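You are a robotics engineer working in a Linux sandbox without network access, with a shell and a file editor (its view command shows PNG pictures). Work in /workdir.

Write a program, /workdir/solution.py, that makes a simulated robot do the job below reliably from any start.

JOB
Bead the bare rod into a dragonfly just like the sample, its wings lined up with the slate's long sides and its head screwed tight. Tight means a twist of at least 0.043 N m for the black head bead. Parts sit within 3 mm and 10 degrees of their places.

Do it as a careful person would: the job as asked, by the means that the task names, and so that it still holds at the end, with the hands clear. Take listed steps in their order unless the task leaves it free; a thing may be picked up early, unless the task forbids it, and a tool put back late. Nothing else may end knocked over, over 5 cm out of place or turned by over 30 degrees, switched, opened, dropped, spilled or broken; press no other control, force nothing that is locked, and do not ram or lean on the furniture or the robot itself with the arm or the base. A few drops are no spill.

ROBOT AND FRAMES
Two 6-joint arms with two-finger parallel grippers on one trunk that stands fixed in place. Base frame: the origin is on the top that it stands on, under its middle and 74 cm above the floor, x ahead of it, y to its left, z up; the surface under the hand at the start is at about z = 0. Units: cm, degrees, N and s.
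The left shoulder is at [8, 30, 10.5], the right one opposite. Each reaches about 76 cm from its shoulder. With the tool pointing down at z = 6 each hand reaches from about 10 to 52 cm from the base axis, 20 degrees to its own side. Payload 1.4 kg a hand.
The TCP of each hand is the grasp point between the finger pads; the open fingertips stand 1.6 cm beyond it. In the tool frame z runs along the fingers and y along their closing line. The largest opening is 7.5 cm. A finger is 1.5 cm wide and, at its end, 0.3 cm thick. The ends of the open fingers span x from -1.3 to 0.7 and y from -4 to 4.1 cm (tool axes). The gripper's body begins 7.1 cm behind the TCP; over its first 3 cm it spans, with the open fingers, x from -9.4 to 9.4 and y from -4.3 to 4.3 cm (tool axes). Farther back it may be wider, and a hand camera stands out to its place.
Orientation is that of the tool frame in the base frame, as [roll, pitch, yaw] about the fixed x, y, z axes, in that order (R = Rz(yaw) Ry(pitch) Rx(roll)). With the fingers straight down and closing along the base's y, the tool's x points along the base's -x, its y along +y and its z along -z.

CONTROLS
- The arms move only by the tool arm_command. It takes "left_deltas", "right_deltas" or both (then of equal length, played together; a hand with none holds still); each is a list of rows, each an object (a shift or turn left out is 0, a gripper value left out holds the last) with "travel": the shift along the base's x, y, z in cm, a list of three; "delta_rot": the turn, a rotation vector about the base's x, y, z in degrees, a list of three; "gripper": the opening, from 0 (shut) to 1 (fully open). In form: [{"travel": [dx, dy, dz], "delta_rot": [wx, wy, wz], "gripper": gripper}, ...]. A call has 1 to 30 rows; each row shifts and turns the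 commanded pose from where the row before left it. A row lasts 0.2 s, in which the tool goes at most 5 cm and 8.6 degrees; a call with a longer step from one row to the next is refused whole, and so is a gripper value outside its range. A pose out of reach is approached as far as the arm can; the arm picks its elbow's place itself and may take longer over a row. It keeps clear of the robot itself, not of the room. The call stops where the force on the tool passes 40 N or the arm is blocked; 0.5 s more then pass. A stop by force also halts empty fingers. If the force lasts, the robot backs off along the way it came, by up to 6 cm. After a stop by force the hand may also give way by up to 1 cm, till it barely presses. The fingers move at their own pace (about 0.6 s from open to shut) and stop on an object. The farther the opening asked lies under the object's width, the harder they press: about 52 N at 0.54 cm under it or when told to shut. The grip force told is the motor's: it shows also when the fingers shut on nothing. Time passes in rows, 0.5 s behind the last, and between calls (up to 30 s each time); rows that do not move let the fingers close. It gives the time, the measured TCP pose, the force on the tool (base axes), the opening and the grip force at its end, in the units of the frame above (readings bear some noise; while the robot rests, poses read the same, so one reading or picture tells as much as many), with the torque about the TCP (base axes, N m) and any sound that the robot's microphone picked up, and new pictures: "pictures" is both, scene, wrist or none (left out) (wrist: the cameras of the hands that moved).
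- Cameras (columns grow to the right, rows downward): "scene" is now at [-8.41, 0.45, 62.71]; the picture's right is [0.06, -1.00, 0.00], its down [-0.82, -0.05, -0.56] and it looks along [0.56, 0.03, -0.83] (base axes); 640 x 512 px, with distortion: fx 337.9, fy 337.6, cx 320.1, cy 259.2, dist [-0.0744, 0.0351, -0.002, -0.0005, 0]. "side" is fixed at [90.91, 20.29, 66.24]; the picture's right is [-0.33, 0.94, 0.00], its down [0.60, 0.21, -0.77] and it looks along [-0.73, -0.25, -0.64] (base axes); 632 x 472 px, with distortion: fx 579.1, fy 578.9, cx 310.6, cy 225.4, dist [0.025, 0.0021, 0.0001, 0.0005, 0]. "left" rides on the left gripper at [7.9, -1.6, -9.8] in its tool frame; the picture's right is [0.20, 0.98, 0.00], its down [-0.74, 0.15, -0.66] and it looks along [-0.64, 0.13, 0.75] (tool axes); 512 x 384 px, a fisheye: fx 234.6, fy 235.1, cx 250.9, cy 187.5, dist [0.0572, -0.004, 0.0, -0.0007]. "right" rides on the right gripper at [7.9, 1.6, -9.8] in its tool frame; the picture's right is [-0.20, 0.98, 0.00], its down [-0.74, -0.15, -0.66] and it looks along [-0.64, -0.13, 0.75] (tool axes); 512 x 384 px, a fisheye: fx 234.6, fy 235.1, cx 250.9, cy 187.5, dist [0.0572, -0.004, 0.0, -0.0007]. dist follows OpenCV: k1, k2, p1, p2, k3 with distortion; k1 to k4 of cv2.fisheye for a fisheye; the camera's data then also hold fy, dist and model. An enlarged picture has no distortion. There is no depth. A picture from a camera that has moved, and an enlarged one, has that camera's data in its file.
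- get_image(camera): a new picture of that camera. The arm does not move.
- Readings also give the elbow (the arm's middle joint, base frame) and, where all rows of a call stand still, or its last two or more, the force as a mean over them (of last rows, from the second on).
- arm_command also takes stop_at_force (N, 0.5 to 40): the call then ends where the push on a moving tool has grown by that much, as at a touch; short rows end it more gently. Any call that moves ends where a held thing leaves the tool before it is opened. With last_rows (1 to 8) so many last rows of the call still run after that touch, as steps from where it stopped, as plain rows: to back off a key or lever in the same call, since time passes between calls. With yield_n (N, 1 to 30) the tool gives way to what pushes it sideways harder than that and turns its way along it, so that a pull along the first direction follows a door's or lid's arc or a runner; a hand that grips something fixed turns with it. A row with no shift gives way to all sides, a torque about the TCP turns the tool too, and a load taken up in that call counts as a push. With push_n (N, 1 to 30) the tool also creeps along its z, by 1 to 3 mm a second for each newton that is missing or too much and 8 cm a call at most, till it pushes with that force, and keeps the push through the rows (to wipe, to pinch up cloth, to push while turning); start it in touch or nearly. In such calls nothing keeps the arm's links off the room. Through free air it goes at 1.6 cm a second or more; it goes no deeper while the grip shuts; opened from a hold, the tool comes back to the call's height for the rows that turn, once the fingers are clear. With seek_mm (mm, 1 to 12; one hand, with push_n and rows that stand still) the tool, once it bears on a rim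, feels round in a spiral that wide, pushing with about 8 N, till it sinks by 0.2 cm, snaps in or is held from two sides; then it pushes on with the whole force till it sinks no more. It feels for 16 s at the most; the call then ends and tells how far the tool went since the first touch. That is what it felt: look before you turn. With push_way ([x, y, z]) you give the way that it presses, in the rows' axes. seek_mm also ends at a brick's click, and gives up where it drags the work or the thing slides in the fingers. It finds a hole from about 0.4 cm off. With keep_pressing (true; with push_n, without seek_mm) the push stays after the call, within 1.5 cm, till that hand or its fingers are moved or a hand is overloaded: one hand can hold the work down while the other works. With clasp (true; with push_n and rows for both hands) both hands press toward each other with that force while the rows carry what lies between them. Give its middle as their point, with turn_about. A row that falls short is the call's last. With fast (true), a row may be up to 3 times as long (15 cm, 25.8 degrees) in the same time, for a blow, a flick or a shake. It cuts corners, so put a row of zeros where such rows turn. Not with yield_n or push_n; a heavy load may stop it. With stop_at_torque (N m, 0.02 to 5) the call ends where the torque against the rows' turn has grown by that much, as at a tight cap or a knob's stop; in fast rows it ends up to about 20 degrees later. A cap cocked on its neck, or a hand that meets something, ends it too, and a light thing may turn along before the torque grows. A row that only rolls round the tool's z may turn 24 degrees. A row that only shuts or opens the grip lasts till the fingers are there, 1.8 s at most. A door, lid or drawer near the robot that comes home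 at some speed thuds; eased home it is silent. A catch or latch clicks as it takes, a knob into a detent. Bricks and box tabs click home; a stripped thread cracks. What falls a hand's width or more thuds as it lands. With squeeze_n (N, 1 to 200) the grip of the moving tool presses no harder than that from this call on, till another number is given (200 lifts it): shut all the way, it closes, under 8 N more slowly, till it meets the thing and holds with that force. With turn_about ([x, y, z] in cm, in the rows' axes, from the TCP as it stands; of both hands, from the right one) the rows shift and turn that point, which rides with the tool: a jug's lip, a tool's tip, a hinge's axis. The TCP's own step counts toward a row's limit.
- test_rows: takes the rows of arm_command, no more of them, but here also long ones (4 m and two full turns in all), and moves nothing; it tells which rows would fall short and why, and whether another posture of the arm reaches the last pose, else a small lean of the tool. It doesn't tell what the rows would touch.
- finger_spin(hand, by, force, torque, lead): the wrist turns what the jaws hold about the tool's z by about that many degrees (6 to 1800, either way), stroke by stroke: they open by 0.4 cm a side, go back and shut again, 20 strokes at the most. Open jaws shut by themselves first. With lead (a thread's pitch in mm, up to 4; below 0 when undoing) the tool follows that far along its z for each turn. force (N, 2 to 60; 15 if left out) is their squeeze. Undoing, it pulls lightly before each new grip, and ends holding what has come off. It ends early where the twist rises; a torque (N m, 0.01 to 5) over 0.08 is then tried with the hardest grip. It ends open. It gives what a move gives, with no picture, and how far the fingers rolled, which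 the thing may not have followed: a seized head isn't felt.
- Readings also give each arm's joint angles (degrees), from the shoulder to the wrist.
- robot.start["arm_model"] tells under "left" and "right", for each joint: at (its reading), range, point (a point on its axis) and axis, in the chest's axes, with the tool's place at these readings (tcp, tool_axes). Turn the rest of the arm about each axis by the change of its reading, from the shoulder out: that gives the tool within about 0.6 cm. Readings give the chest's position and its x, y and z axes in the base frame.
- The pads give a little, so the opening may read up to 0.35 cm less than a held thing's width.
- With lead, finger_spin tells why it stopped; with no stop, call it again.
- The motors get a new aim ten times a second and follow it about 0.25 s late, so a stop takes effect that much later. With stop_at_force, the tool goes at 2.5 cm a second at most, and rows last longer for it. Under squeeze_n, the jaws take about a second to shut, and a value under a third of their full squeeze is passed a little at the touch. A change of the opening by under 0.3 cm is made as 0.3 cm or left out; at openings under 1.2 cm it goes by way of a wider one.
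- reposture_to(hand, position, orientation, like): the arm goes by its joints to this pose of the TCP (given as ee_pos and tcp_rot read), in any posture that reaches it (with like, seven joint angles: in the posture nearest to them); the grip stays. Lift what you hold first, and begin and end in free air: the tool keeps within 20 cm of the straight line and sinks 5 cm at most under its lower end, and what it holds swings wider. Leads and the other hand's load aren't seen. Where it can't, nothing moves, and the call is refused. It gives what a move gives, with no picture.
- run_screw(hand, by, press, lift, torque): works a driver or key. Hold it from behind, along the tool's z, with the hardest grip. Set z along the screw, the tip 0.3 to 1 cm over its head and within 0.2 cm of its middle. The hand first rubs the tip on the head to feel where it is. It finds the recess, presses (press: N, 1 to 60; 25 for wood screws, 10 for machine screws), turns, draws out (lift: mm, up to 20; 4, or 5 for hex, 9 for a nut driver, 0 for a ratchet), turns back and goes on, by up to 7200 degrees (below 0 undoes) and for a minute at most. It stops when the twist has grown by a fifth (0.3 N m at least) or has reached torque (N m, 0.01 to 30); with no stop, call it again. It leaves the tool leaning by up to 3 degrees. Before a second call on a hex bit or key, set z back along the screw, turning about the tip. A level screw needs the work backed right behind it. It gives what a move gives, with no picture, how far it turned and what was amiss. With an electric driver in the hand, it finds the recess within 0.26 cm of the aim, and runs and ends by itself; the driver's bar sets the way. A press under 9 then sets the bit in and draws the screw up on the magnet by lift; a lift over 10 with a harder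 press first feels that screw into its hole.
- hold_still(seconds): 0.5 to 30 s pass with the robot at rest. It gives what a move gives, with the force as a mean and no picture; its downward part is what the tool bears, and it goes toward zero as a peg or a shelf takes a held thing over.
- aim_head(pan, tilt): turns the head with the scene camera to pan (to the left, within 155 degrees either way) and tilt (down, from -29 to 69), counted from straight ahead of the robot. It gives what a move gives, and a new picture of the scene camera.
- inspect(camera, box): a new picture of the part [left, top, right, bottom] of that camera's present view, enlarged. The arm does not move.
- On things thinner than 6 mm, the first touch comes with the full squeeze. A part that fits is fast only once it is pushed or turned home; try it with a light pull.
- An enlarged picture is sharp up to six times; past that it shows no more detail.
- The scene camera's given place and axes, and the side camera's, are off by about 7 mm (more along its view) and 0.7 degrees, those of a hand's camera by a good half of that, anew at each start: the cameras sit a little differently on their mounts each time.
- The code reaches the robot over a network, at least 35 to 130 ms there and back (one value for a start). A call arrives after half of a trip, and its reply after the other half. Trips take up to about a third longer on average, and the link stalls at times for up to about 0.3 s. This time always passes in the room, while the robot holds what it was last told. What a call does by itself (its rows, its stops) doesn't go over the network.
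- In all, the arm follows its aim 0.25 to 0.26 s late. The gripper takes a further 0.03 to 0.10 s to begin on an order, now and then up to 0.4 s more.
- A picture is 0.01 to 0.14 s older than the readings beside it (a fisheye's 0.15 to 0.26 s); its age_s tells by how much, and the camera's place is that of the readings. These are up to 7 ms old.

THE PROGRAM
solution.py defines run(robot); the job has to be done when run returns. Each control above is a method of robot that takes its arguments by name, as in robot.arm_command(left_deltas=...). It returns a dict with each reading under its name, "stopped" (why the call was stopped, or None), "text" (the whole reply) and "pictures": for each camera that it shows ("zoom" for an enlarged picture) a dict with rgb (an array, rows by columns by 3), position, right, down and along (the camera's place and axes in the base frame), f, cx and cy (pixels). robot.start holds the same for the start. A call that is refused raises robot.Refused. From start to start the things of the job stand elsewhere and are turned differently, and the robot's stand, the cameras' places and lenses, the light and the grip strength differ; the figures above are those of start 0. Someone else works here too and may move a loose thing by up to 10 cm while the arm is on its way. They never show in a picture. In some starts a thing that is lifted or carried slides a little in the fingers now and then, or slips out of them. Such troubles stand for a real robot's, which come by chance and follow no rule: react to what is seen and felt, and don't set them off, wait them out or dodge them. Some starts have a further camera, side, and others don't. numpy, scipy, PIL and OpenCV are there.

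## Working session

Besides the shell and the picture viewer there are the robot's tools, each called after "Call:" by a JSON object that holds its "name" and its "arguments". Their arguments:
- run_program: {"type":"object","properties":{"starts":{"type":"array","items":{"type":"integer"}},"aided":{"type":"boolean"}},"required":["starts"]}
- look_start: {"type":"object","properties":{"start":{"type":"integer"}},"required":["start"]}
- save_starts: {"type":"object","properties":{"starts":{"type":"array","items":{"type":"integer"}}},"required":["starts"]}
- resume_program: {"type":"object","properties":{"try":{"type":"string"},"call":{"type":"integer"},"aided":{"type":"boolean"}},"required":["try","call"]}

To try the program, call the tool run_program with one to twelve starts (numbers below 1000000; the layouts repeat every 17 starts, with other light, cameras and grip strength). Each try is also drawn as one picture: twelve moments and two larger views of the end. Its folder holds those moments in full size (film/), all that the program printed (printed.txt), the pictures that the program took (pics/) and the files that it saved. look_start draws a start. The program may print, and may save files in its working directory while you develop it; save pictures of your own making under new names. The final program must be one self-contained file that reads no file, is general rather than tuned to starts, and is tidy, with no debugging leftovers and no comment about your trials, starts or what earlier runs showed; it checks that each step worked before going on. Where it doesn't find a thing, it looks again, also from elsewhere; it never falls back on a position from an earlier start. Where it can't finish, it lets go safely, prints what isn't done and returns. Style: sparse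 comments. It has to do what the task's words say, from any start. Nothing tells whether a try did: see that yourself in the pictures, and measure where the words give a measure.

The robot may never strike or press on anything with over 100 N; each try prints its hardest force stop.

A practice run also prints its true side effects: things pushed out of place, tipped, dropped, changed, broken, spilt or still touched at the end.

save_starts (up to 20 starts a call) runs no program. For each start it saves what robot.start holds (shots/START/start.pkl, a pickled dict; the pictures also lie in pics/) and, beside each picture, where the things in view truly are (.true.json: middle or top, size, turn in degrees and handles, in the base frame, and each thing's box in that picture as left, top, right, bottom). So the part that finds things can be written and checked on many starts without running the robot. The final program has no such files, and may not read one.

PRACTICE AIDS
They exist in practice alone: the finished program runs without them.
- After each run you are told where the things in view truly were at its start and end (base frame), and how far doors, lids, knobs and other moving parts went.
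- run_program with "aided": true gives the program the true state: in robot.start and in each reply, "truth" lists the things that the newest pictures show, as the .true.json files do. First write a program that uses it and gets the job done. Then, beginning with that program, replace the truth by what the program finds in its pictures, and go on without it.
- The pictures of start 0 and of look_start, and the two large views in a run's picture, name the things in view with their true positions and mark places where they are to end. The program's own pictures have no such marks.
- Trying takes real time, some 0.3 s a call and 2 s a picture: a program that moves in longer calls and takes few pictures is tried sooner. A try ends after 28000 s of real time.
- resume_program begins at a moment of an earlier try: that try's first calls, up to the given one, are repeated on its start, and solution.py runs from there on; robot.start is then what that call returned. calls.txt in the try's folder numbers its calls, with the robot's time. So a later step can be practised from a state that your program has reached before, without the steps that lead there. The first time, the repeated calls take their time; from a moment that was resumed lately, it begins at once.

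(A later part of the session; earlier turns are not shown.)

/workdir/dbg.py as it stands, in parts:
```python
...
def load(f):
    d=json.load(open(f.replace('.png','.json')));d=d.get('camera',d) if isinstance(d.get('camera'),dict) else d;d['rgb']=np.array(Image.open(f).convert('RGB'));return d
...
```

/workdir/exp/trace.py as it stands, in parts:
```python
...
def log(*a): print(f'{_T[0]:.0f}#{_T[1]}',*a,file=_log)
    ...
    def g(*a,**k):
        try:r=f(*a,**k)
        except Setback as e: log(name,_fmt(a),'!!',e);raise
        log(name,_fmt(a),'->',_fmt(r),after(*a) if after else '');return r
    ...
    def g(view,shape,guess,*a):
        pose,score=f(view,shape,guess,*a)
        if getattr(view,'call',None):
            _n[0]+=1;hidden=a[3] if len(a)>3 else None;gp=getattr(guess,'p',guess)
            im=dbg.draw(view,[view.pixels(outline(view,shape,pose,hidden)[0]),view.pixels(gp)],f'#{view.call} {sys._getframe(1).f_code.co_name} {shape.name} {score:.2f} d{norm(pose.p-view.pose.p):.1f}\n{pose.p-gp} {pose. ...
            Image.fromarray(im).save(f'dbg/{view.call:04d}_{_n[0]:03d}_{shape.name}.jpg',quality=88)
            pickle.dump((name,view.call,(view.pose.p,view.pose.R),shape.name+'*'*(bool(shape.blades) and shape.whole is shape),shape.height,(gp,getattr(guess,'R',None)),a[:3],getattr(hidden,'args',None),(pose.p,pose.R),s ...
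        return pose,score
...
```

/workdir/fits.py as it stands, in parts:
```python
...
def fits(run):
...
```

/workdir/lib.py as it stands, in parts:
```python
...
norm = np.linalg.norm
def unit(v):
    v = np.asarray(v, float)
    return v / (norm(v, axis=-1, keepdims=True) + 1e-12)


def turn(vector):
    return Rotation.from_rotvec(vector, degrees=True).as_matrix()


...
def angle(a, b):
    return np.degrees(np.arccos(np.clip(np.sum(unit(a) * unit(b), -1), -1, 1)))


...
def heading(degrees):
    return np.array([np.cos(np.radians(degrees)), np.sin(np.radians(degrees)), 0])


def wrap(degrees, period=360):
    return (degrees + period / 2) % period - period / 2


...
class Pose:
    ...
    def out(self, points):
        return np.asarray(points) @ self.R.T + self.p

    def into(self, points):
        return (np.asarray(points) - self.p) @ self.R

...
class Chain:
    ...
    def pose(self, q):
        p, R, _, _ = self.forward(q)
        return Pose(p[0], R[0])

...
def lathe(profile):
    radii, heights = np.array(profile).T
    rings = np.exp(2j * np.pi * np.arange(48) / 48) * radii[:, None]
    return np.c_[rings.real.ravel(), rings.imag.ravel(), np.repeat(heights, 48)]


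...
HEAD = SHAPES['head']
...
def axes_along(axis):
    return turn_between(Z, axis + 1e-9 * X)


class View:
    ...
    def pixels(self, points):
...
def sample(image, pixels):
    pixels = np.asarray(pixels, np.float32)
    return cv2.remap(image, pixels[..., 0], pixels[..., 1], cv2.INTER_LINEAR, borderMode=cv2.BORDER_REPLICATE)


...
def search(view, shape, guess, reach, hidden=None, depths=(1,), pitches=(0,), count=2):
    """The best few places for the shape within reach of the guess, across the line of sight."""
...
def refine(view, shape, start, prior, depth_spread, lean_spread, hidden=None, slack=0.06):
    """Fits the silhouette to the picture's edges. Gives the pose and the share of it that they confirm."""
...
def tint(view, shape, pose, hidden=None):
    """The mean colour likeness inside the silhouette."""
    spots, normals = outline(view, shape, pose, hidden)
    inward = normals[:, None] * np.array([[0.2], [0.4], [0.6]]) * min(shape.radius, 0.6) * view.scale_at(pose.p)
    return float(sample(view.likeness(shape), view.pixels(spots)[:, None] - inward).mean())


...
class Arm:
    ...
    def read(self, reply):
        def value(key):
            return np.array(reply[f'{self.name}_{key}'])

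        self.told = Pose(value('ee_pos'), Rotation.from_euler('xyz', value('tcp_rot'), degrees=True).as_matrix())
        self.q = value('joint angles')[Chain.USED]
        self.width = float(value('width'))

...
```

```bash
cd /workdir && cat > an9.py <<'E'
import sys,re,glob
for d in sys.argv[1:]:
    L=open(f'runs/0{d.replace("_","_start")}/log.txt').read().split('\n');out=[];last=None
    for l in L:
        if 'hold_slate' in l:print(d,l[:150])
        if ' stroke ' in l:
            m=re.search(r'stroke (\d+) (\d+) -> (\w)\w+ .* T(\d+)',l);g=lambda n:(lambda x:float(x[1]) if x else 0)(re.search(n+r' \[[^\]]*\] y(-?[\d.]+)',l))
            h=g('black')-g('slate');out.append(f'{m[1]}{m[3]}@{m[4]}:{(last-h+90)%360-90 if last is not None else 0:.0f}/s{g("slate"):.0f}');last=h
    print('   ',len(out),*out[-9:])
E
python an9.py 33_53 33_54 33_64 33_67 33_51 33_59 33_55; grep -B3 -A3 press_down runs/033_start64/moves.txt | cut -c1-200;  grep -B2 -A0 press_down runs/033_start5[345]/moves.txt | cut -c1-220
```

```text
33_53 1461#735 hold_slate  R [37.7   3.24  4.11]z[ 0.36  0.75 -0.56]x-176 -> None [ 1.77 -0.84  0.04] [0.5 0.  4.9]
    29 3T@1932:87/s0 3T@2024:92/s0 3T@2117:88/s0 3F@2209:65/s0 3T@2299:8/s0 3F@2390:1/s0 3F@2481:0/s0 12F@2524:0/s0 12F@2549:0/s0
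33_54 1097#628 hold_slate  R [37.17  2.7   4.24]z[ 0.62  0.41 -0.67]x158 -> None [ 1.51 -0.86 -0.02] [0.5 0.6 5.6]
    31 3T@2087:89/s1 3T@2177:86/s1 3T@2267:12/s1 3F@2357:0/s1 3T@2448:-1/s-5 3F@2538:0/s-5 3F@2628:0/s-5 12F@2668:1/s-5 12F@2692:0/s-5
33_64 980#536 hold_slate  R [37.9   0.5   4.11]z[ 0.71  0.43 -0.56]x150 -> None [ 1.24 -0.93 -0.03] [-0.2  0.6  5.3]
    30 3T@2020:91/s0 3T@2112:88/s0 3T@2203:72/s-3 3F@2294:0/s-3 3F@2384:0/s-5 12T@2422:1/s-23 3F@2514:0/s-23 12F@2554:-1/s-24 12F@2579:0/s-24
33_67 1009#567 hold_slate  R [40.17  2.65  4.11]z[ 0.39  0.73 -0.56]x-179 -> None [ 1.6  -1.12 -0.06] [ 1.5 -0.3  5.1]
    29 3T@1898:91/s-3 3T@1989:88/s-3 3T@2080:91/s-3 3T@2170:78/s-3 3T@2260:12/s-3 3F@2350:1/s-3 3F@2440:0/s-3 12F@2479:0/s-3 12F@2504:0/s-3
33_51 765#449 hold_slate  R [37.04  2.21  4.11]z[ 0.36  0.75 -0.56]x-177 -> None [ 1.69 -1.19 -0.09] [ 0.  -0.1  4.8]
    28 3T@1831:89/s0 3T@1923:91/s0 3T@2013:89/s0 3T@2105:90/s0 3T@2196:89/s0 3F@2286:16/s0 3F@2376:0/s-1 12F@2416:0/s-1 12F@2441:0/s-1
33_59 1059#552 hold_slate  R [36.36  1.72  4.11]z[ 0.36  0.75 -0.56]x-176 -> None [ 1.58 -1.18 -0.08] [ 0.3 -1.1  6. ]
    28 3T@1815:89/s0 3T@1906:85/s0 3T@1998:89/s0 3T@2089:90/s0 3T@2180:80/s0 3F@2271:15/s0 3F@2362:0/s-2 12F@2402:0/s-2 12F@2426:0/s-2
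33_55 957#562 hold_slate  R [41.85  1.01  4.11]z[ 0.73  0.39 -0.56]x148 -> None [ 1.53 -0.85 -0.15] [ 0.3 -0.5  5.2]
    29 3T@1900:88/s2 3T@1991:91/s2 3T@2080:88/s2 3T@2171:80/s2 3T@2261:4/s2 3F@2350:0/s2 3F@2439:0/s2 12F@2479:0/s2 12F@2502:0/s2
973#533 r hold_slate/grip/_play q [ 43.7   1.9 132.5  -8.5  99.6  53.2] q-aim [-0.   0.1 -0.1  0.1 -0.  -0. ] c [37.31  0.52  5.9 ] w 0.0 f [ 1.  2. -0.] dm [ 0.04  0.   -0.  ]
975#534 r glide/follow/_play q [ 43.7   7.7 131.2 -13.6  99.4  53.2] q-aim [ 0.1 -0.1  0.   0.3  0.1  0.1] c [38.59  1.79  4.27] w 0.0 f [ 0.  0. -1.] dm [0.08 0.01 0.06]
977#535 r glide/follow/_play q [ 43.8   9.4 132.5 -17.   99.5  53.2] q-aim [ 0.2 -0.3 -0.1  0.2  0.2  0.1] c [38.61  1.89  3.17] w 0.0 f [1. 1. 0.] dm [ 0.06 -0.01 -0.  ]
980#536 r hold_slate/press_down/_play q [ 43.8  13.5 134.6 -29.   99.5  53.3] q-aim [  0.2   3.9   2.1 -11.9   0.2   0.2] c [39.8   3.02  2.77] w 0.0 f [-0.  1.  5.] dm [ 0.03 -0.05 -0.05]
986#537 l travel/follow/_play q [ 29.9  17.9  62.2  76.8  62.1 -46.9] q-aim [-0.3  0.2  0.7 -0.3  0.7  0.6] c [38.72  5.49 20.23] w 3.9 f [-2.  1. -2.] dm [-0.03 -0.    0.01]
988#539 l glide/follow/_play q [ 31.3  17.2  67.8  70.8  62.1 -46.3] q-aim [ 0.1 -0.1  0.   0.   0.4  0.1] c [38.9   4.21 18.44] w 3.9 f [ 4. -1.  3.] dm [-0.02 -0.03  0.01]
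991#541 l glide/follow/_play q [ 36.1   7.9  81.1  53.9  79.8 -10.8] q-aim [-0.1 -0.1  0.  -0.2 -0.1 -0.5] c [38.9   4.02 18.47] w 3.9 f [ 0. -1. -0.] dm [ 0.   -0.   -0.01]
runs/033_start53/moves.txt-1456#733 r glide/follow/_play q [ 34.4  16.2 120.8  -6.4  66.3  24.9] q-aim [-0.1  0.2 -0.   0.3 -0.1 -0.2] c [37.87  4.81  3.99] w 0.0 f [ 1.  0. -0.] dm [0.01 0.01 0.04]
runs/033_start53/moves.txt-1458#734 r glide/follow/_play q [ 34.4  17.8 121.7  -9.6  66.3  25. ] q-aim [-0.1  0.1 -0.4  0.1 -0.1 -0.1] c [38.1   4.97  3.02] w 0.0 f [ 3.  2. -1.] dm [-0.   -0.01  0.01]
runs/033_start53/moves.txt:1461#735 r hold_slate/press_down/_play q [ 34.5  20.5 123.4 -20.   66.1  25. ] q-aim [  0.    2.8   1.4 -10.4  -0.3  -0.1] c [39.48  6.07  2.84] w 0.0 f [0. 0. 5.] dm [ 0.05 -0.    0.04]
--
runs/033_start54/moves.txt-1092#626 r glide/follow/_play q [ 42.9  12.5 120.6   3.2  96.3  50.4] q-aim [ 0.  -0.3  0.4 -0.3 -0.1  0.1] c [37.65  3.85  4.06] w 0.0 f [-1. -0. -1.] dm [-0.02  0.01 -0.05]
runs/033_start54/moves.txt-1094#627 r glide/follow/_play q [ 43.   14.1 121.7   0.5  96.3  50.2] q-aim [ 0.1 -0.2  0.   0.  -0.1 -0.1] c [37.7   3.93  2.86] w 0.0 f [-1. -1. -1.] dm [ 0.   -0.04 -0.04]
runs/033_start54/moves.txt:1097#628 r hold_slate/press_down/_play q [ 42.9  16.6 123.6  -9.4  96.2  50.3] q-aim [ 0.   2.4  1.9 -9.9 -0.2  0. ] c [39.09  5.26  2.78] w 0.0 f [0. 1. 6.] dm [0.03 0.04 0.05]
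--
runs/033_start55/moves.txt-952#560 r glide/follow/_play q [ 40.7  13.3 125.4 -14.1  99.7  54.7] q-aim [ 0.   0.1  0.4 -0.4  0.  -0.1] c [42.5   2.31  3.78] w 0.0 f [-1. -0. -0.] dm [-0.    0.03 -0.05]
runs/033_start55/moves.txt-954#561 r glide/follow/_play q [ 40.7  15.2 126.  -16.8  99.7  54.7] q-aim [ 0.   0.2 -0.2  0.   0.  -0.1] c [42.71  2.5   2.8 ] w 0.0 f [-0.  1. -1.] dm [ 0.02  0.06 -0.  ]
runs/033_start55/moves.txt:957#562 r hold_slate/press_down/_play q [ 40.8  18.7 127.3 -27.1  99.7  55. ] q-aim [  0.1   3.6   1.1 -10.3   0.    0.2] c [44.01  3.64  2.65] w 0.0 f [ 0. -0.  5.] dm [ 0.04 -0.04 -0.05]
```

```bash
cd /workdir && cat show.py; rm -f v/m.png; python show.py 33_66:253,257,261,286,290,321
```

```text
import sys,glob,dbg,numpy as np
from PIL import Image
ims=[]
for arg in sys.argv[1:]:
    run,calls=arg.split(':');n,s=run.split('_');d=f'/workdir/runs/{int(n):03d}_start{s}'
    for c in calls.split(','):
        a,_,b=c.partition('-')
        for k in range(int(a),int(b or a)+1): ims+=[np.array(Image.open(f)) for f in sorted(glob.glob(f'{d}/dbg/{k:04d}_*'))]
ims=ims[:20];dbg.tile(ims,4 if len(ims)<13 else 5,360 if len(ims)<13 else 310)
```

View /workdir/v/m.png

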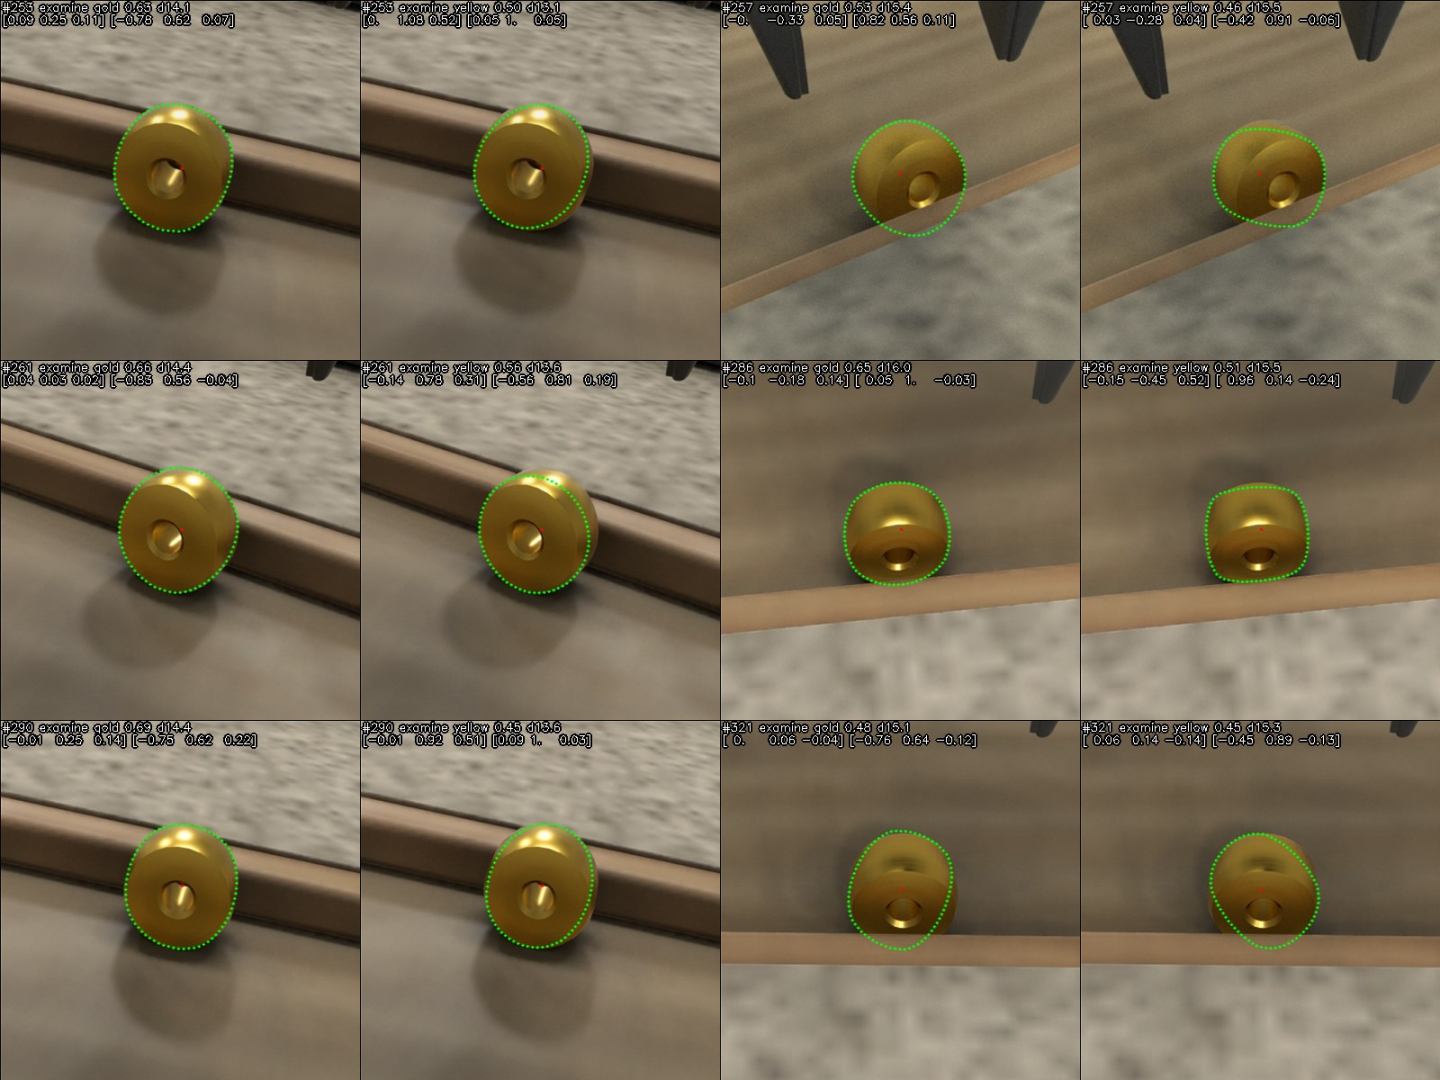

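```bash
cd /workdir && sed -n 1,414p src/b_vision.py
```

```text
# ---------------------------------------------------------------- the things, and how to see them


@dataclass(eq=False)
class Shape:
    """A convex solid about its middle. Its colour is a hue with a spread, 'dark', 'pale', 'beaded' or 'cool'."""
    name: str
    points: np.ndarray
    colour: object
    blades: tuple = ()

    def __post_init__(self):
        self.radius, self.height = self.points[:, 0].max(), np.ptp(self.points[:, 2])
        self.whole = self  # of wings, the shape whose silhouette takes in the blades as well as the hub


def lathe(profile):
    radii, heights = np.array(profile).T
    rings = np.exp(2j * np.pi * np.arange(48) / 48) * radii[:, None]
    return np.c_[rings.real.ravel(), rings.imag.ravel(), np.repeat(heights, 48)]


def block(size):
    return (np.array(list(np.ndindex(2, 2, 2))) - 0.5) * size


def barrel(name, diameter, height, colour):
    r, h = diameter / 2, height / 2
    half = [(0.975 * r, 0.45 * h), (0.91 * r, 0.81 * h), (0.84 * r, 0.94 * h), (0.72 * r, h)]
    return Shape(name, lathe([(r, 0)] + half + [(a, -b) for a, b in half]), colour)


def wing_pair(name, colour, blade_colour, spans, tops, bottoms):
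    blade = np.array([(x, y, z) for edge in (tops, bottoms) for x, z in zip(spans, edge) for y in (-0.08, 0.08)])
    hub = barrel(name, 1.5, 1.2, colour)
    hub.blades = tuple(Shape('blade', blade * [side, 1, 1], colour) for side in (1, -1))
    hub.whole = Shape(name, hub.points, blade_colour, hub.blades)
    return hub


def rod_shape(length):
    """The rod's free length, below its tip."""
    return Shape('rod', lathe([(0.2, -length), (0.2, -0.18), (0.07, 0)]), (43, 11))


SHAPES = {s.name: s for s in (
    barrel('purple', 1.3, 1.6, (284, 29)), barrel('blue', 1.5, 1.4, (227, 17)), barrel('green', 1.5, 1.4, (115, 26)),
    barrel('orange', 1.7, 1.4, (23, 9)), barrel('gold', 1.8, 1.0, (44, 9)), barrel('teal', 2.2, 1.6, (171, 24)),
    barrel('red', 1.5, 1.4, (2, 9)), barrel('yellow', 1.5, 1.4, (44, 9)),
    wing_pair('pink', (341, 19), (339, 18), (0.75, 1.8, 2.6, 3.4, 4.1, 4.75, 5.2, 5.35),
              (0.12, 0.27, 0.34, 0.31, 0.15, -0.16, -0.6, -0.9), (-0.17, -0.85, -1.3, -1.58, -1.68, -1.6, -1.38, -1.15)),
    wing_pair('white', 'pale', 'beaded', (0.75, 1.75, 2.65, 3.6, 4.5, 5.3, 5.9, 6.35, 6.55),
              (0.13, 0.66, 1.08, 1.39, 1.57, 1.58, 1.44, 1.2, 1), (-0.17, -0.32, -0.42, -0.42, -0.31, -0.07, 0.22, 0.55, 0.8)),
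    Shape('head', lathe([(0.62, -1), (0.96, -0.78), (1.08, -0.3), (1.1, 0.05), (1.06, 0.4), (0.86, 0.83), (0.3, 1.02)]),
          'dark'))}
HEAD = SHAPES['head']
BELT_DOTS, BELT_RADIUS, BELT_HEIGHT = 22, 1.11, 0.05
BOARD_SIZE, SLATE_SIZE = np.array([62, 29, 1.0]), np.array([11, 8, 1.25])
SLATE_TOP, ROD_LENGTH, THREAD_LENGTH = 2.8, 15.2, 0.6
FELT = Shape('felt', block([60.4, 27.4, 0]), 'cool')
SLATE = Shape('slate', block(SLATE_SIZE) - Z * SLATE_SIZE / 2, 'cool')
BOARD = Shape('board', block(BOARD_SIZE) - Z * BOARD_SIZE / 2, None)
PIN, POST = barrel('pin', 0.4, 0.6, None), barrel('post', 1.5, 1.9, None)
PEDESTAL = Shape('pedestal', lathe([(0.7, -0.69), (0.7, 0.69)]), (29, 12))  # of a post, what shows under the wings


def axes_along(axis):
    return turn_between(Z, axis + 1e-9 * X)


class View:
    """A picture with its camera: pose.R holds the right, down and forward axes."""

    def __init__(self, picture, pose=None):
        self.rgb = np.asarray(picture['rgb'], np.float32) / 255
        self.pose = pose or camera_pose(picture)
        self.f = np.array([picture['f'], picture.get('fy', picture['f'])])
        self.centre = np.array([picture['cx'], picture['cy']], float)
        self.model, self.dist = picture.get('model'), picture.get('dist')
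        self.size = np.array(self.rgb.shape[1::-1])
        smooth = cv2.GaussianBlur(self.rgb, (0, 0), 0.9)
        self.hsv = cv2.cvtColor(smooth, cv2.COLOR_RGB2HSV)
        self.lab = cv2.cvtColor(smooth, cv2.COLOR_RGB2Lab) * np.float32([0.7, 1, 1])
        self.likenesses = {}

    def pixels(self, points):
        local = self.pose.into(points)
        flat, k = local[..., :2] / np.maximum(local[..., 2:], 1e-3), self.dist
        r = norm(flat, axis=-1, keepdims=True) + 1e-9
        if self.model == 'fisheye':
            a = np.arctan(r)
            flat = flat / r * a * np.polyval([*k[::-1], 1], a * a)
        elif self.model:
            flat = flat * np.polyval([k[4], k[1], k[0], 1], np.minimum(r * r, 2))
        return flat * self.f + self.centre

    def on_level(self, pixels, z):
        """Where the rays through pixels of an enlarged picture reach the height z."""
        flat = (np.asarray(pixels) - self.centre) / self.f
        rays = flat @ self.pose.R.T[:2] + self.pose.R[:, 2]
        return self.pose.p + rays * (z - self.pose.p[2]) / rays[..., 2:]

    def around(self, point, reach):
        """The part of an enlarged picture within reach of a point."""
        half = reach * self.scale_at(point)
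        low = np.clip(self.pixels(point) - half, 0, self.size - 8).astype(int)
        cx, cy = self.centre - low
        rgb = self.rgb[low[1]:low[1] + int(2 * half), low[0]:low[0] + int(2 * half)]
        return View({'rgb': rgb * 255, 'f': self.f[0], 'cx': cx, 'cy': cy}, self.pose)

    def scale_at(self, point):
        return self.f[0] / max(5, self.pose.into(point)[2])

    def likeness(self, shape):
        """How well each pixel fits the shape's colour, from 0 to 1."""
        if shape.colour not in self.likenesses:
            hue, saturation, value = self.hsv.transpose(2, 0, 1)
            if shape.colour == 'dark':
                fit = np.clip(1.4 - value / 0.45, 0, 1) * np.clip(1.5 - saturation * value / 0.12, 0, 1)
            elif shape.colour == 'pale':
                fit = np.clip(1.2 - saturation / 0.4, 0, 1) * np.clip(value / 0.15 - 1, 0, 1)
            elif shape.colour == 'beaded':
                disc, shade = cv2.getStructuringElement(cv2.MORPH_ELLIPSE, (11, 11)), np.log(value + 0.1)
                grain = cv2.morphologyEx(shade, cv2.MORPH_CLOSE, disc) - cv2.morphologyEx(shade, cv2.MORPH_OPEN, disc)
                fit = np.clip(cv2.morphologyEx(grain, cv2.MORPH_CLOSE, disc) / 0.3, 0, 1) * np.clip(2 - saturation / 0.2, 0, 1)
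            elif shape.colour == 'cool':
                fit = cv2.blur(np.log((self.rgb[..., 2] + 0.05) / (self.rgb[..., 0] + 0.05)), (3, 3))
            else:
                fit = saturation * np.exp(-0.5 * np.square((wrap(hue - shape.colour[0]) / shape.colour[1]) ** 2))
                fit *= np.clip(saturation * value / 0.03 - 0.4, 0, 1)
            self.likenesses[shape.colour] = fit.astype(np.float32)
        return self.likenesses[shape.colour]


def camera_pose(picture):
    axes = np.array([picture[k] for k in ('right', 'down', 'along')]).T
    return Pose(np.array(picture['position'], float), turn(turn_of(axes)))


def sample(image, pixels):
    pixels = np.asarray(pixels, np.float32)
    return cv2.remap(image, pixels[..., 0], pixels[..., 1], cv2.INTER_LINEAR, borderMode=cv2.BORDER_REPLICATE)


def rim(view, solid, pose, count):
    """Points on a convex solid's silhouette, with their outward normals in the picture."""
    points = pose.out(solid.points)
    pixels = view.pixels(points)
    hull = cv2.convexHull(pixels.astype(np.float32), returnPoints=False)[:, 0]
    hull = np.r_[hull, hull[0]]
    sides = np.diff(pixels[hull], axis=0)
    lengths = norm(sides, axis=1)
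    if solid.name == 'rod':
        low = solid.points[hull, 2] < -0.3
        lengths = lengths * np.where(low[1:] & low[:-1], 0, np.where(low[1:] | low[:-1], 1, 1 + 1.5 * solid.height))
    ends = np.r_[0, np.cumsum(lengths + 1e-9)]
    where = np.interp((np.arange(count) + 0.5) / count * ends[-1], ends, np.arange(len(hull)))
    i, share = where.astype(int), where[:, None] % 1
    return points[hull[i]] * (1 - share) + points[hull[i + 1]] * share, unit(sides[i, ::-1] * [1, -1])


def outline(view, shape, pose, hidden=None, count=72):
    """The part of the shape's silhouette that is in sight."""
    rims = [rim(view, solid, pose, count) for solid in (shape, *shape.blades * (shape.whole is shape))]
    spots, normals = map(np.vstack, zip(*rims))
    pixels = view.pixels(spots)
    seen = np.all((pixels > 2) & (pixels < view.size - 3), axis=1)
    if len(rims) > 1:
        beyond = pixels @ normals.T - np.sum(pixels * normals, 1)
        seen &= beyond.reshape(len(spots), len(rims), count).max(2).min(1) > -0.5
    if hidden:
        seen &= ~hidden(spots - pose.p)
    return (spots[seen], normals[seen]) if seen.sum() > 12 else (spots, normals)


def screen(view, solids, pose, origin):
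    """Tells which points, given from the origin, are in line with the solids."""
    rims = [rim(view, solid, pose, 48) for solid in solids]

    def hidden(offsets):
        pixels = view.pixels(origin + offsets)
        beyond = [(pixels @ normals.T - np.sum(view.pixels(spots) * normals, 1)).max(1) for spots, normals in rims]
        return np.min(beyond, 0) < 0.08 * view.scale_at(pose.p)

    return hidden


def strength(gradient):
    return gradient / (gradient + 1.5)


def search(view, shape, guess, reach, hidden=None, depths=(1,), pitches=(0,), count=2):
    """The best few places for the shape within reach of the guess, across the line of sight."""
    shrink = min(1, 22 / view.scale_at(guess.p) * (2 if shape.name == 'rod' else 1))
    lab, colour = (cv2.resize(a, None, fx=shrink, fy=shrink, interpolation=cv2.INTER_AREA)
                   for a in (view.lab, view.likeness(shape)))
    lab = cv2.GaussianBlur(lab, (0, 0), 0.7)
    gx, gy = cv2.Sobel(lab, -1, 1, 0) / 8, cv2.Sobel(lab, -1, 0, 1) / 8
    slopes = [norm(gx * float(np.cos(a)) + gy * float(np.sin(a)), axis=2) for a in np.arange(8) * np.pi / 8]
    edges = [strength(np.maximum(slopes[k] - slopes[k - 4], 0)) for k in range(8)]
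    half = int(reach * view.scale_at(guess.p) * shrink) + 2
    grid = np.dstack(np.meshgrid(*[np.arange(-half, half + 1, dtype=np.float32)] * 2))

    def window(image, pixel):
        shift = np.float32([[1, 0, pixel[0] - half], [0, 1, pixel[1] - half]])
        return cv2.warpAffine(image, shift, grid.shape[:2], flags=cv2.INTER_LINEAR | cv2.WARP_INVERSE_MAP)

    poses = [Pose(view.pose.p + (guess.p - view.pose.p) * depth, guess.R @ turn(Y * pitch))
             for depth in depths for pitch in pitches]
    scores = []
    for pose in poses:
        spots, normals = outline(view, shape, pose, hidden, 48)
        pixels = (view.pixels(spots) + 0.5) * shrink - 0.5
        total = sum(window(edges[round(bearing(n) / 22.5) % 8], p) + window(colour, p - 2 * n)
                    - 0.7 * window(colour, p + 2 * n) for p, n in zip(pixels, normals))
        scores.append(total / len(spots) - 0.12 * (norm(grid, axis=2) / half) ** 2)
    scores, found = np.array(scores), []
    for _ in range(count):
        k, row, column = np.unravel_index(scores.argmax(), scores.shape)
        offset = grid[row, column]
        found.append(poses[k].shifted(view.pose.R[:, :2] @ offset / shrink / view.scale_at(poses[k].p)))
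        scores[:, norm(grid - offset, axis=2) < 5] = -9
    return found


def find_edges(view, shape, pixels, normals, span):
    """For each silhouette pixel: how far out the likeliest edge lies, and how clear it is."""
    steps = np.arange(-span - 3, span + 3.1, 0.5)
    line = pixels[:, None] + normals[:, None] * steps[:, None]
    side = normals[:, None, ::-1] * [1.5, -1.5]
    lab, colour = (sum(sample(a, line + k * side) for k in (-1, 0, 1)) / 3 for a in (view.lab, view.likeness(shape)))
    slope = norm(lab[:, 7:-5] - lab[:, 5:-7], axis=2)
    fall = colour[:, :-12] - colour[:, 12:]
    gate = np.clip(0.6 + 2 * fall, 0.1, 1) if shape.colour in ('dark', 'pale', 'beaded') else np.clip(0.12 + 3 * fall, 0.02, 1)
    steps = steps[6:-6]
    best = (np.sqrt(slope) * gate * np.exp(-0.4 * (steps / span) ** 2)).argmax(1)
    rows = np.arange(len(best))
    return steps[best], strength(slope[rows, best]) * gate[rows, best] * (np.abs(steps[best]) < span)


def refine(view, shape, start, prior, depth_spread, lean_spread, hidden=None, slack=0.06):
    """Fits the silhouette to the picture's edges. Gives the pose and the share of it that they confirm."""
    sight = unit(prior.p - view.pose.p)
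    pull = np.zeros((4, 6))
    pull[0, :3], pull[1:, 3:] = sight / depth_spread, (prior.R / np.radians(lean_spread)).T
    pose, rough = start, max(2.0, round(slack * view.scale_at(start.p)))
    for span in (1.5 * rough, rough, rough, 3, 2.5, 2.5):
        spots, normals = outline(view, shape, pose, hidden)
        pixels = view.pixels(spots)
        gaps, clarity = find_edges(view, shape, pixels, normals, span)
        by_shift = np.stack([np.sum((view.pixels(spots + 0.01 * e) - pixels) * normals, 1) for e in (X, Y, Z)], 1) * 100
        J = np.hstack([by_shift, np.cross(spots - pose.p, by_shift)])
        astray = pull @ np.r_[prior.p - pose.p, np.radians(turn_of(prior.R @ pose.R.T))]
        step = np.zeros(6)
        for width in (span, span / 2, span / 3):
            weight = 0.6 * np.sqrt(clarity) / (1 + ((gaps - J @ step) / width) ** 2)
            step = np.linalg.lstsq(np.vstack([J * weight[:, None], pull]), np.r_[gaps * weight, astray], rcond=None)[0]
        pose = Pose(pose.p + step[:3], turn(np.degrees(step[3:])) @ pose.R)
    return pose, np.mean(clarity * np.exp(-((gaps - J @ step) / 1.6) ** 2))


def tint(view, shape, pose, hidden=None):
    """The mean colour likeness inside the silhouette."""
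    spots, normals = outline(view, shape, pose, hidden)
    inward = normals[:, None] * np.array([[0.2], [0.4], [0.6]]) * min(shape.radius, 0.6) * view.scale_at(pose.p)
    return float(sample(view.likeness(shape), view.pixels(spots)[:, None] - inward).mean())


def on_belt(angles, heights=0):
    ring = BELT_RADIUS * np.exp(1j * np.radians(angles))
    return np.stack(np.broadcast_arrays(ring.real, ring.imag, BELT_HEIGHT + heights), -1)


def fit_belt(view, start, prior, depth_spread, lean_spread):
    """The head's pose from its belt of gold dots, with a dot on its x axis, and the number of dots that fit."""
    pitch, pose, sight = 360 / BELT_DOTS, start, unit(start.p - view.pose.p)
    for _ in range(2):
        angles = bearing(pose.into(view.pose.p)) + np.arange(-68, 68.1, 0.5)
        heights = np.arange(-0.45, 0.45, 0.01)
        pixels = view.pixels(pose.out(on_belt(angles, heights[:, None])))
        strip = sample(view.lab[..., 2], pixels)
        peaks = cv2.GaussianBlur(strip, (0, 0), 6, sigmaY=8) - cv2.GaussianBlur(strip, (0, 0), 16, sigmaY=8)
        tops = (peaks == cv2.dilate(peaks, np.ones((181, 41)))) & (peaks > max(0.5, 0.25 * peaks.max()))
        tops[:, :18] = tops[:, -18:] = False
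        rows, columns = np.nonzero(tops)
        if len(rows) < 4:
            return start, 0
        beat = np.exp(2j * np.pi * angles[columns] / pitch - ((angles[columns] - angles.mean()) / 30) ** 2)
        phase = np.angle(beat.sum()) / 2 / np.pi * pitch
        dots = on_belt(np.round((angles[columns] - phase) / pitch) * pitch)
        base, scale = pose @ Pose(0 * Z, turn(Z * phase)), view.scale_at(pose.p)

        def moved(x):
            return Pose(base.p + x[:3], turn(x[3:]) @ base.R)

        def misfit(x):
            trial = moved(x)
            return np.r_[(view.pixels(trial.out(dots)) - pixels[rows, columns]).ravel() / scale / 0.012,
                         np.cross(trial.p - start.p, sight) / 0.04, (trial.p - prior.p) @ sight / depth_spread,
                         np.cross(trial.R[:, 2], prior.R[:, 2]) / np.radians(lean_spread)]

        fit = least_squares(misfit, np.zeros(6), loss='cauchy', f_scale=2, x_scale=[1, 1, 1, 50, 50, 50])
        pose, count = moved(fit.x), int(np.sum(norm(fit.fun[:2 * len(dots)].reshape(-1, 2), axis=1) < 3))
    return (pose, count) if count >= 4 else (start, 0)


def locate(view, shape, guess, reach, depth_spread, lean_spread, hidden=None):
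    """The shape's pose near the guess, and a score from 0 to 1."""
    span = depth_spread / norm(guess.p - view.pose.p)
    depths = 1 + 0.05 * np.arange(-round(span / 0.035), round(span / 0.035) + 1) if shape.name != 'rod' else (1,)
    pitches = np.linspace(-1.5, 1.5, 7) * np.max(lean_spread) if shape.blades and shape.whole is shape else (0,)
    fits = []
    for start in search(view, shape, guess, reach, hidden, depths, pitches):
        pose, score = refine(view, shape, start, guess, depth_spread, lean_spread, hidden)
        score *= min(1, tint(view, shape, pose, hidden) / 0.3)
        if shape is HEAD and view.scale_at(pose.p) > 40:
            pose, dots = fit_belt(view, pose, guess, depth_spread, lean_spread)
            score += 0.04 * dots
        fits.append((pose, score))
    return max(fits, key=lambda fit: fit[1])


def hole_contrast(view, shape, pose):
    """How much darker the middle of the end that faces the camera is than the ring around it."""
    eye = unit(pose.into(view.pose.p))
    end = np.sign(eye[2]) * shape.height / 2
    inner, outer = (sample(view.hsv[..., 2], view.pixels(pose.out(lathe([(r, end)])))[None]) for r in (0.1, 0.45))
    return (1 - np.median(inner) / (np.median(outer) + 0.01)) * min(1, abs(eye[2]) / 0.35)


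def orient_head(view, pose):
    """The belt gives the head's axis, and the hole its lower end. Gives the pose and how clear the belt is."""
    near, eye, scale = view.around(pose.p, 1.8), unit(view.pose.p - pose.p), view.scale_at(pose.p)
    disc = cv2.getStructuringElement(cv2.MORPH_ELLIPSE, (int(0.5 * scale) | 1,) * 2)
    dots = cv2.GaussianBlur(cv2.morphologyEx(near.lab[..., 2], cv2.MORPH_TOPHAT, disc), (0, 0), 0.09 * scale)
    axes = np.array([np.sin(a) * heading(b) + np.cos(a) * Z for a in np.radians(np.arange(12, 91, 3)) for b in range(0, 360, 4)])
    axes, angles = axes @ axes_along(eye).T, np.radians(np.arange(-60, 61, 4))[:, None]
    fronts = unit(eye - axes * (axes @ eye)[:, None])
    arcs = pose.p + BELT_RADIUS * (fronts[:, None] * np.cos(angles) + np.cross(axes, fronts)[:, None] * np.sin(angles))
    scores = np.sqrt(sample(dots, near.pixels(arcs)) + 1e-3).mean(1) ** 2
    axis = axes[scores.argmax()]
    if axis @ eye < 0.3:
        axis = axis * np.sign(axis @ pose.R[:, 2] + 1e-9)
    elif pit_contrast(near, Pose(pose.p + axis, axes_along(axis))) > 0.45:
        axis = -axis
    return Pose(pose.p, axes_along(axis)), min(1, scores.max() / 6)


def pit_contrast(view, face):
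    """How much darker the darkest spot near the middle of a face is than all around it."""
    middles = np.dstack(np.meshgrid(*[np.linspace(-0.3, 0.3, 11)] * 2, 0)).reshape(-1, 1, 3)
    inner, outer = (sample(view.hsv[..., 2], view.pixels(face.out(middles + lathe([(r, 0)])))) for r in (0.08, 0.36))
    return np.max(1 - (inner.mean(1) + 0.01) / (np.percentile(outer, 15, axis=1) + 0.01))


def agreement(view, shape, pose):
    """How well edges and colours bear the silhouette out just where it is."""
    spots, normals = outline(view, shape, pose, count=48)
    pixels, step = view.pixels(spots)[None], max(1, view.scale_at(pose.p) / 25)

    def change(image, way):
        return sample(image, pixels + step * way)[0] - sample(image, pixels - step * way)[0]

    slope = norm(change(view.lab, normals), axis=1) - norm(change(view.lab, normals[:, ::-1] * [1, -1]), axis=1)
    return np.mean(strength(np.maximum(slope, 0) / 2) - change(view.likeness(shape), 2 * normals))


def wing_direction(view, shape, hub, yaws=np.arange(-90, 90, 1.5)):
    """The hub's pose, turned about its axis until the blades fit, and how well they do."""
    poses = [hub @ Pose(0 * Z, turn(Z * yaw)) for yaw in yaws]
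    scores = [np.mean([agreement(view, blade, pose) for blade in shape.blades]) for pose in poses]
    return poses[np.argmax(scores)], max(scores) - np.median(scores)


def locate_pale_hub(view, shape, guess, hidden):
    """A pale hub hardly stands out from the felt, so its post leads to it where it sits on one."""
    foot = Pose(guess.p - Z * (shape.height + PEDESTAL.height) / 2, np.eye(3))
    seen, score = locate(view, PEDESTAL, foot, 0.6, 0.15, 1, screen(view, (shape, *shape.blades), guess, foot.p))
    if score > 0.27:
        return guess.shifted(seen.p - foot.p), score
    return locate(view, shape, guess, 0.35, 0.03, 2, hidden)


def rivals(shape):
    return [other for other in SHAPES.values() if other.colour == shape.colour]


def identify(view, shape, expected, reach, depth_spread, lean_spread):
    """The pose of a loose bead that may stand, lean or lie, and its score."""
    if shape is HEAD:
        pose = search(view, shape, expected, reach, count=1)[0]
        for _ in range(2):
            pose, belt = orient_head(view, pose)
            pose, score = refine(view, shape, pose, Pose(expected.p, pose.R), depth_spread, 0.5)
        if view.scale_at(pose.p) > 40:
            pose, _ = fit_belt(view, pose, pose, depth_spread, 4)
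        return pose, (score + 0.4 * belt) * min(1, tint(view, shape, pose) / 0.3)
    axes = [Z] + [heading(a) for a in range(0, 180, 30)] + [unit(heading(a) + 1.3 * Z) for a in range(0, 360, 90)]
    fits = []
    for guess in [expected] + [Pose(expected.p, axes_along(axis)) for axis in axes if angle(axis, expected.R[:, 2]) > 10]:
        start = search(view, shape, guess, reach, count=1)[0]
        pose, score = refine(view, shape, start, guess, depth_spread, lean_spread if guess is expected else 10)
        score = (score + 0.4 * hole_contrast(view, shape, pose)) * min(1, tint(view, shape, pose) / 0.3)
        fits.append((pose, score + (0.12 if guess is expected else -0.08 * (0.3 < abs(pose.R[2, 2]) < 0.97))))
    return max(fits, key=lambda fit: fit[1])


def at_rest(pose):
    """The pose with its axis set exactly upright or level, where it nearly is."""
    axis = pose.R[:, 2]
    for exact in (Z, -Z, unit(axis * [1, 1, 0])):
        if angle(axis, exact) < 18:
            return pose.turned(turn_between(axis, exact), pose.p)
    return pose
```

```bash
cd /workdir && cat fits.py; cat t28.py; sed -n 1,204p src/d_survey.py | grep -n "def find_parts" -A62
```

```text
from lib import *
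import dbg,pickle,glob,functools
def rd(run):
    n,s=run.split('_');return f'/workdir/runs/{int(n):03d}_start{s}'
@functools.cache
def picmap(run):
    m={};k=0
    for l in open(rd(run)+'/calls.txt'):
        w=l.split()
        if w and w[0].isdigit() and w[3] in('inspect','aim_head','get_image'):k+=1;m[int(w[0])]=k
    return m
def view_of(run,call,pose=None):
    j,f,c,p,R,t=pickle.load(open(f'{rd(run)}/dbg/raw{call}.pkl','rb'))
    v=View(dict(rgb=cv2.imdecode(j,1)[...,::-1],f=f[0],fy=f[1],cx=c[0],cy=c[1]),pose or Pose(p,R));v.truth=t;return v
class F: pass
def fits(run):
    f=open(rd(run)+'/fits.pkl','rb')
    while True:
        try:r=pickle.load(f)
        except EOFError:return
        x=F();x.fn,x.call,cam,n,h,g,x.args,x.hid,p,x.score,x.caller=r[:11]
        x.shape=rod_shape(h) if n=='rod' else SHAPES[n[:-1]].whole if n[-1]=='*' else SHAPES.get(n,SLATE);x.cam,x.guess,x.pose=Pose(*cam),Pose(*g),Pose(*p);x.run=run
        x.view=lambda x=x:view_of(run,x.call,x.cam)
        x.hidden=None
        if x.hid:
            a=F();a.tool=x.tool=Pose(*x.hid[:2]);a.width=x.width=x.hid[2];x.hidden=Arm.cover(a,*x.hid[3:])
        yield x
"""survey check on all mosaics: python t28.py k n"""
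from t23 import *
import sys,re
def more():
    for f in sorted(glob.glob('/workdir/runs/0[2-9]*/dbg/raw19.pkl')):
        n,s=re.findall(r'runs/(\d+)_start(\d+)',f)[0]
        if int(n)>20 and s not in seen: seen.add(s);yield f'{n}_{s}',view_of(f'{n}_{s}',19),lay.truth(int(s)%17)
seen=set()
import itertools
k,n=map(int,sys.argv[1:3])
for i,(s,v,T) in enumerate(itertools.chain(allm(),more())):
    if i%n!=k:continue
    G={fake.nm(t):t for t in T};b=find_board(v);st,sa=find_slates(v,b);off=(st.p-G['stand']['centre'])*[1,1,0]
    o,f=read_stack(v,sa)
    B=Bench(fake.Rb);B.stand,B.sample,B.order=st,sa,fake.ORDER
    P=find_parts(v,b,B.stands(),SHAPES.values());out=[];used=set()
    for t in T:
        if fake.nm(t) in SHAPES:
            c=[p for p in P if p.shape.name==fake.nm(t) and norm((p.pose.p-off-t['centre'])[:2])<1.3]
            if not c:out.append(f'MISS {fake.nm(t)}{t["centre"][:2]}');continue
            used.add(id(c[0]));a=angle(c[0].pose.R[:,2],Z)
            if c[0].score<.7 or abs(wrap(a-t['tilt'],360 if fake.nm(t)=='head' else 180))>15:out.append(f'{fake.nm(t)} s{c[0].score:.2f} t{a:.0f}/{t["tilt"]}')
    out+=[f'EXTRA {p.shape.name}{p.pose.p[:2].round()}s{p.score:.2f}' for p in P if id(p) not in used and (p.shape.name in G)]
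    print(s,o==fake.ORDER,round(f,2),out,flush=True)
127:def find_parts(view, board, fixed, shapes):
128-    """Loose parts in the view; the silhouettes of the fixed ones are left out."""
129-    free = np.zeros(view.rgb.shape[:2], np.uint8)
130-    ground = view.on_level(np.dstack(np.meshgrid(*[np.arange(0, n, 4) for n in view.size])), 0)
131-    free |= cv2.resize(np.all(np.abs(ground[..., :2] - [43, 0]) < [40, 45], axis=2).astype(np.uint8), tuple(view.size))
132-    for part in fixed:
133-        for solid in (part.shape, *part.shape.blades):
134-            points = part.pose.out(solid.points)
135-            if view.pose.into(points)[:, 2].min() > 3:
136-                hull = cv2.convexHull(view.pixels(points).astype(np.int32))
137-                cv2.fillConvexPoly(free, hull, 0)
138-                cv2.polylines(free, [hull], True, 0, int(0.5 * view.scale_at(part.pose.p)) + 1)
139-    found = []
140-    for shape in shapes:
141-        for pixel in blobs(view, shape, free)[:25 if shape is HEAD else 8]:
142-            rest = 1.9 if shape.blades else shape.height / 2
143-            middle = view.on_level(pixel, floor_under(board, view.on_level(pixel, rest + 0.8)) + rest)
144-            near = view.around(middle, 8 if shape.blades else 3)
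145-            if shape.blades:
146-                pose, score = locate(near, shape, Pose(middle, np.eye(3)), 0.5, 0.3, 2)
147-                pose, blades = wing_direction(near, shape, pose)
148-                score = 0.5 * score + 0.3 * hole_contrast(near, shape, pose) + blades
149-            elif shape is HEAD and near.around(middle, 1.2).likeness(SHAPES['gold']).max() < 0.35:
150-                continue
151-            else:
152-                pose, score = identify(near, shape, Pose(middle, np.eye(3)), 0.6, 0.2, 2)
153-            found.append(beside_board(board, Part(shape, at_rest(pose), score)))
154-    return distinct(found)
155-
156-
157-def distinct(parts):
158-    kept = []
159-    for part in sorted(parts, key=lambda p: -p.score):
160-        single = part.shape is HEAD or part.shape.blades
161-        if part.score > 0.3 and all(norm(part.pose.p - k.pose.p) > 1.2 and not (single and k.shape is part.shape) for k in kept):
162-            kept.append(part)
163-    return kept
164-
165-
166-def find_pegs(view, board, parts):
167-    """The empty pins and posts that stand on the felt."""
168-    step, half = 0.1, FELT.points.max(0) - 1
169-    grid = board.out(np.dstack(np.meshgrid(np.arange(-half[0], half[0], step), np.arange(-half[1], half[1], step), 0.3)))
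170-    plan = sample(view.likeness(FELT), view.pixels(grid))
171-    _, _, boxes, middles = cv2.connectedComponentsWithStats(np.uint8(plan < np.median(plan) - 0.2))
172-    pegs = []
173-    for box, middle in zip(boxes[1:], middles[1:].astype(int)):
174-        shape, spot = PIN if box[2:4].min() * step < 0.8 else POST, grid[middle[1], middle[0]]
175-        spot = view.on_level(view.pixels(spot), BOARD_SIZE[2] + shape.height / 2)
176-        taken = any(norm(np.cross(p.pose.p - spot, unit(spot - view.pose.p))) < p.shape.radius + 0.2 for p in parts)
177-        if box[4] > 3 and box[2:4].max() * step < 3.5 and not taken:
178-            pegs.append(Part(shape, Pose(spot, np.eye(3))))
179-    return pegs
180-
181-
182-def read_stack(view, slate):
183-    """The parts on a slate's rod from the foot up to the head, and how well the least clear of them fits."""
184-    length = ROD_LENGTH - THREAD_LENGTH
185-    head, _ = locate(view, HEAD, slate.shifted(Z * (length + HEAD.height / 2)), 1.5, 0.1, 1)
186-    axis = (head.p - slate.p) / (length + HEAD.height / 2)
187-    ring = np.array([heading(bearing(view.pose.p - slate.p) + a) for a in np.linspace(-55, 55, 11)])
188-    notches, readings = round(length / 0.2), []
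189-    for shift in np.arange(-0.3, 0.35, 0.15):
```

```bash
cd /workdir && cat > t55.py <<'E'
from fits import *
import re,sys,fake
out=[]
for d in sorted(glob.glob('runs/033_*')+glob.glob('runs/028_*'))[int(sys.argv[1])::2]:
    run='_'.join(re.findall(r'runs/0(\d+)_start(\d+)',d)[0]);seen=set()
    for x in fits(run):
        if x.fn!='identify' or x.shape is HEAD or x.caller not in('examine','<dictcomp>'):continue
        try:v=x.view()
        except Exception:continue
        T=[t for t in v.truth if norm(np.array(t['centre'])-x.pose.p)<2.2 and fake.nm(t)==x.shape.name]
        if not T:continue
        t=T[0];up=abs(wrap(t['tilt'],180))<5
        if up and (x.shape.name in seen):continue
        if up:seen.add(x.shape.name)
        axes = [Z] + [heading(a) for a in range(0, 180, 30)] + [unit(heading(a) + 1.3 * Z) for a in range(0, 360, 90)]
        H=[]
        for ax in axes:
            g=Pose(x.guess.p,axes_along(ax));st=search(v,x.shape,g,.5,count=1)[0];pose,score=refine(v,x.shape,st,g,.7,10)
            eye=unit(pose.into(v.pose.p));end=np.sign(eye[2])*x.shape.height/2
            S=np.array([sample(v.hsv[...,2],v.pixels(pose.out(lathe([(r,end)])))[None])[0] for r in np.arange(0,.61,.025)])
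            H.append((pose.R[:,2],score,min(1,tint(v,x.shape,pose)/.3),abs(eye[2]),S))
        out.append((run,x.call,x.shape.name,t['tilt'],t['yaw'],H))
pickle.dump(out,open(f'/tmp/id{sys.argv[1]}.pkl','wb'));print(len(out))
E
export OMP_NUM_THREADS=1; time (python t55.py 0 & python t55.py 1; wait)
cat > t56.py <<'E'
from lib import *
import pickle
D=sum((pickle.load(open(f'/tmp/id{k}.pkl','rb')) for k in(0,1)),[])
def old(S):return 1-np.median(S[4])/(np.median(S[18])+.01)
def new(S):
    L=np.log(S+.05);off=np.minimum(1,np.abs(L-np.median(L[18]))/.5);return off[[4,8]].mean()-off[18].mean()
def new2(S):
    L=np.log(S+.05);return np.minimum(1,np.ptp(L[2:16:2],axis=0)/.5).mean()-np.minimum(1,np.ptp(L[14:20:2],axis=0)/.5).mean()
def new3(S):
    L=np.log(S+.05);return np.percentile(np.minimum(1,np.ptp(L[6:16],axis=0)/.3),30)
def new4(S):
    L=np.log(S+.05);return np.percentile(np.minimum(1,np.abs(L[10:16]-L[8:14]).max(0)/.2),30)
def clipped(S):return max(0,old(S))
for f in (old,clipped,new,new2,new3,new4):
    M=[]
    for run,call,n,tilt,yaw,H in D:
        true=turn(Z*yaw)@turn(X*tilt)@Z
        good=[abs(abs(wrap(angle(h[0],Z),180))-abs(wrap(tilt,180)))<15 and (not(run in('33_66','28_49') and tilt==90 and n=='gold') or abs(h[0]@true)>.95) for h in H]
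        s=np.array([(h[1]+.4*f(h[4])*min(1,h[3]/.35))*h[2]-.08*(.3<abs(h[0][2])<.97) for h in H])
        g=np.array(good);M.append((round((s[g].max() if g.any() else 0)-(s[~g].max() if (~g).any() else 0),2),run,call,n,tilt))
    M.sort();m=np.array([x[0] for x in M]);print(f.__name__,len(m),(m<0).sum(),(m<.12).sum(),np.percentile(m,[10,25,50]),[(float(x[0]),*x[1:]) for x in M[:4]])
E
python t56.py
```

```text
64
77
old 141 16 20 [-0.03  0.24  0.33] [(-0.23, '33_66', 311, 'gold', 90), (-0.22, '33_66', 314, 'gold', 90), (-0.2, '33_66', 265, 'gold', 90), (-0.19, '33_66', 290, 'gold', 90)]
clipped 141 15 20 [-0.01  0.24  0.32] [(-0.15, '33_66', 265, 'gold', 90), (-0.12, '33_66', 257, 'gold', 90), (-0.1, '33_66', 253, 'gold', 90), (-0.1, '33_66', 311, 'gold', 90)]
new 141 5 8 [0.13 0.35 0.43] [(-0.12, '33_66', 257, 'gold', 90), (-0.12, '33_66', 265, 'gold', 90), (-0.03, '33_66', 294, 'gold', 90), (-0.03, '33_66', 321, 'gold', 90)]
new2 141 2 6 [0.19 0.26 0.33] [(-0.15, '33_53', 30, 'gold', 180), (-0.09, '28_43', 350, 'teal', 32), (0.01, '33_66', 261, 'gold', 90), (0.09, '28_44', 113, 'green', 90)]
new3 141 0 2 [0.24 0.31 0.39] [(0.0, '33_53', 30, 'gold', 180), (0.11, '33_66', 294, 'gold', 90), (0.12, '33_66', 265, 'gold', 90), (0.14, '28_43', 350, 'teal', 32)]
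new4 141 0 2 [0.24 0.33 0.42] [(0.02, '33_53', 30, 'gold', 180), (0.1, '33_54', 30, 'purple', 0), (0.18, '33_66', 294, 'gold', 90), (0.19, '33_66', 321, 'gold', 90)]
real	0m35.183s
user	0m58.618s
sys	0m0.756s
```

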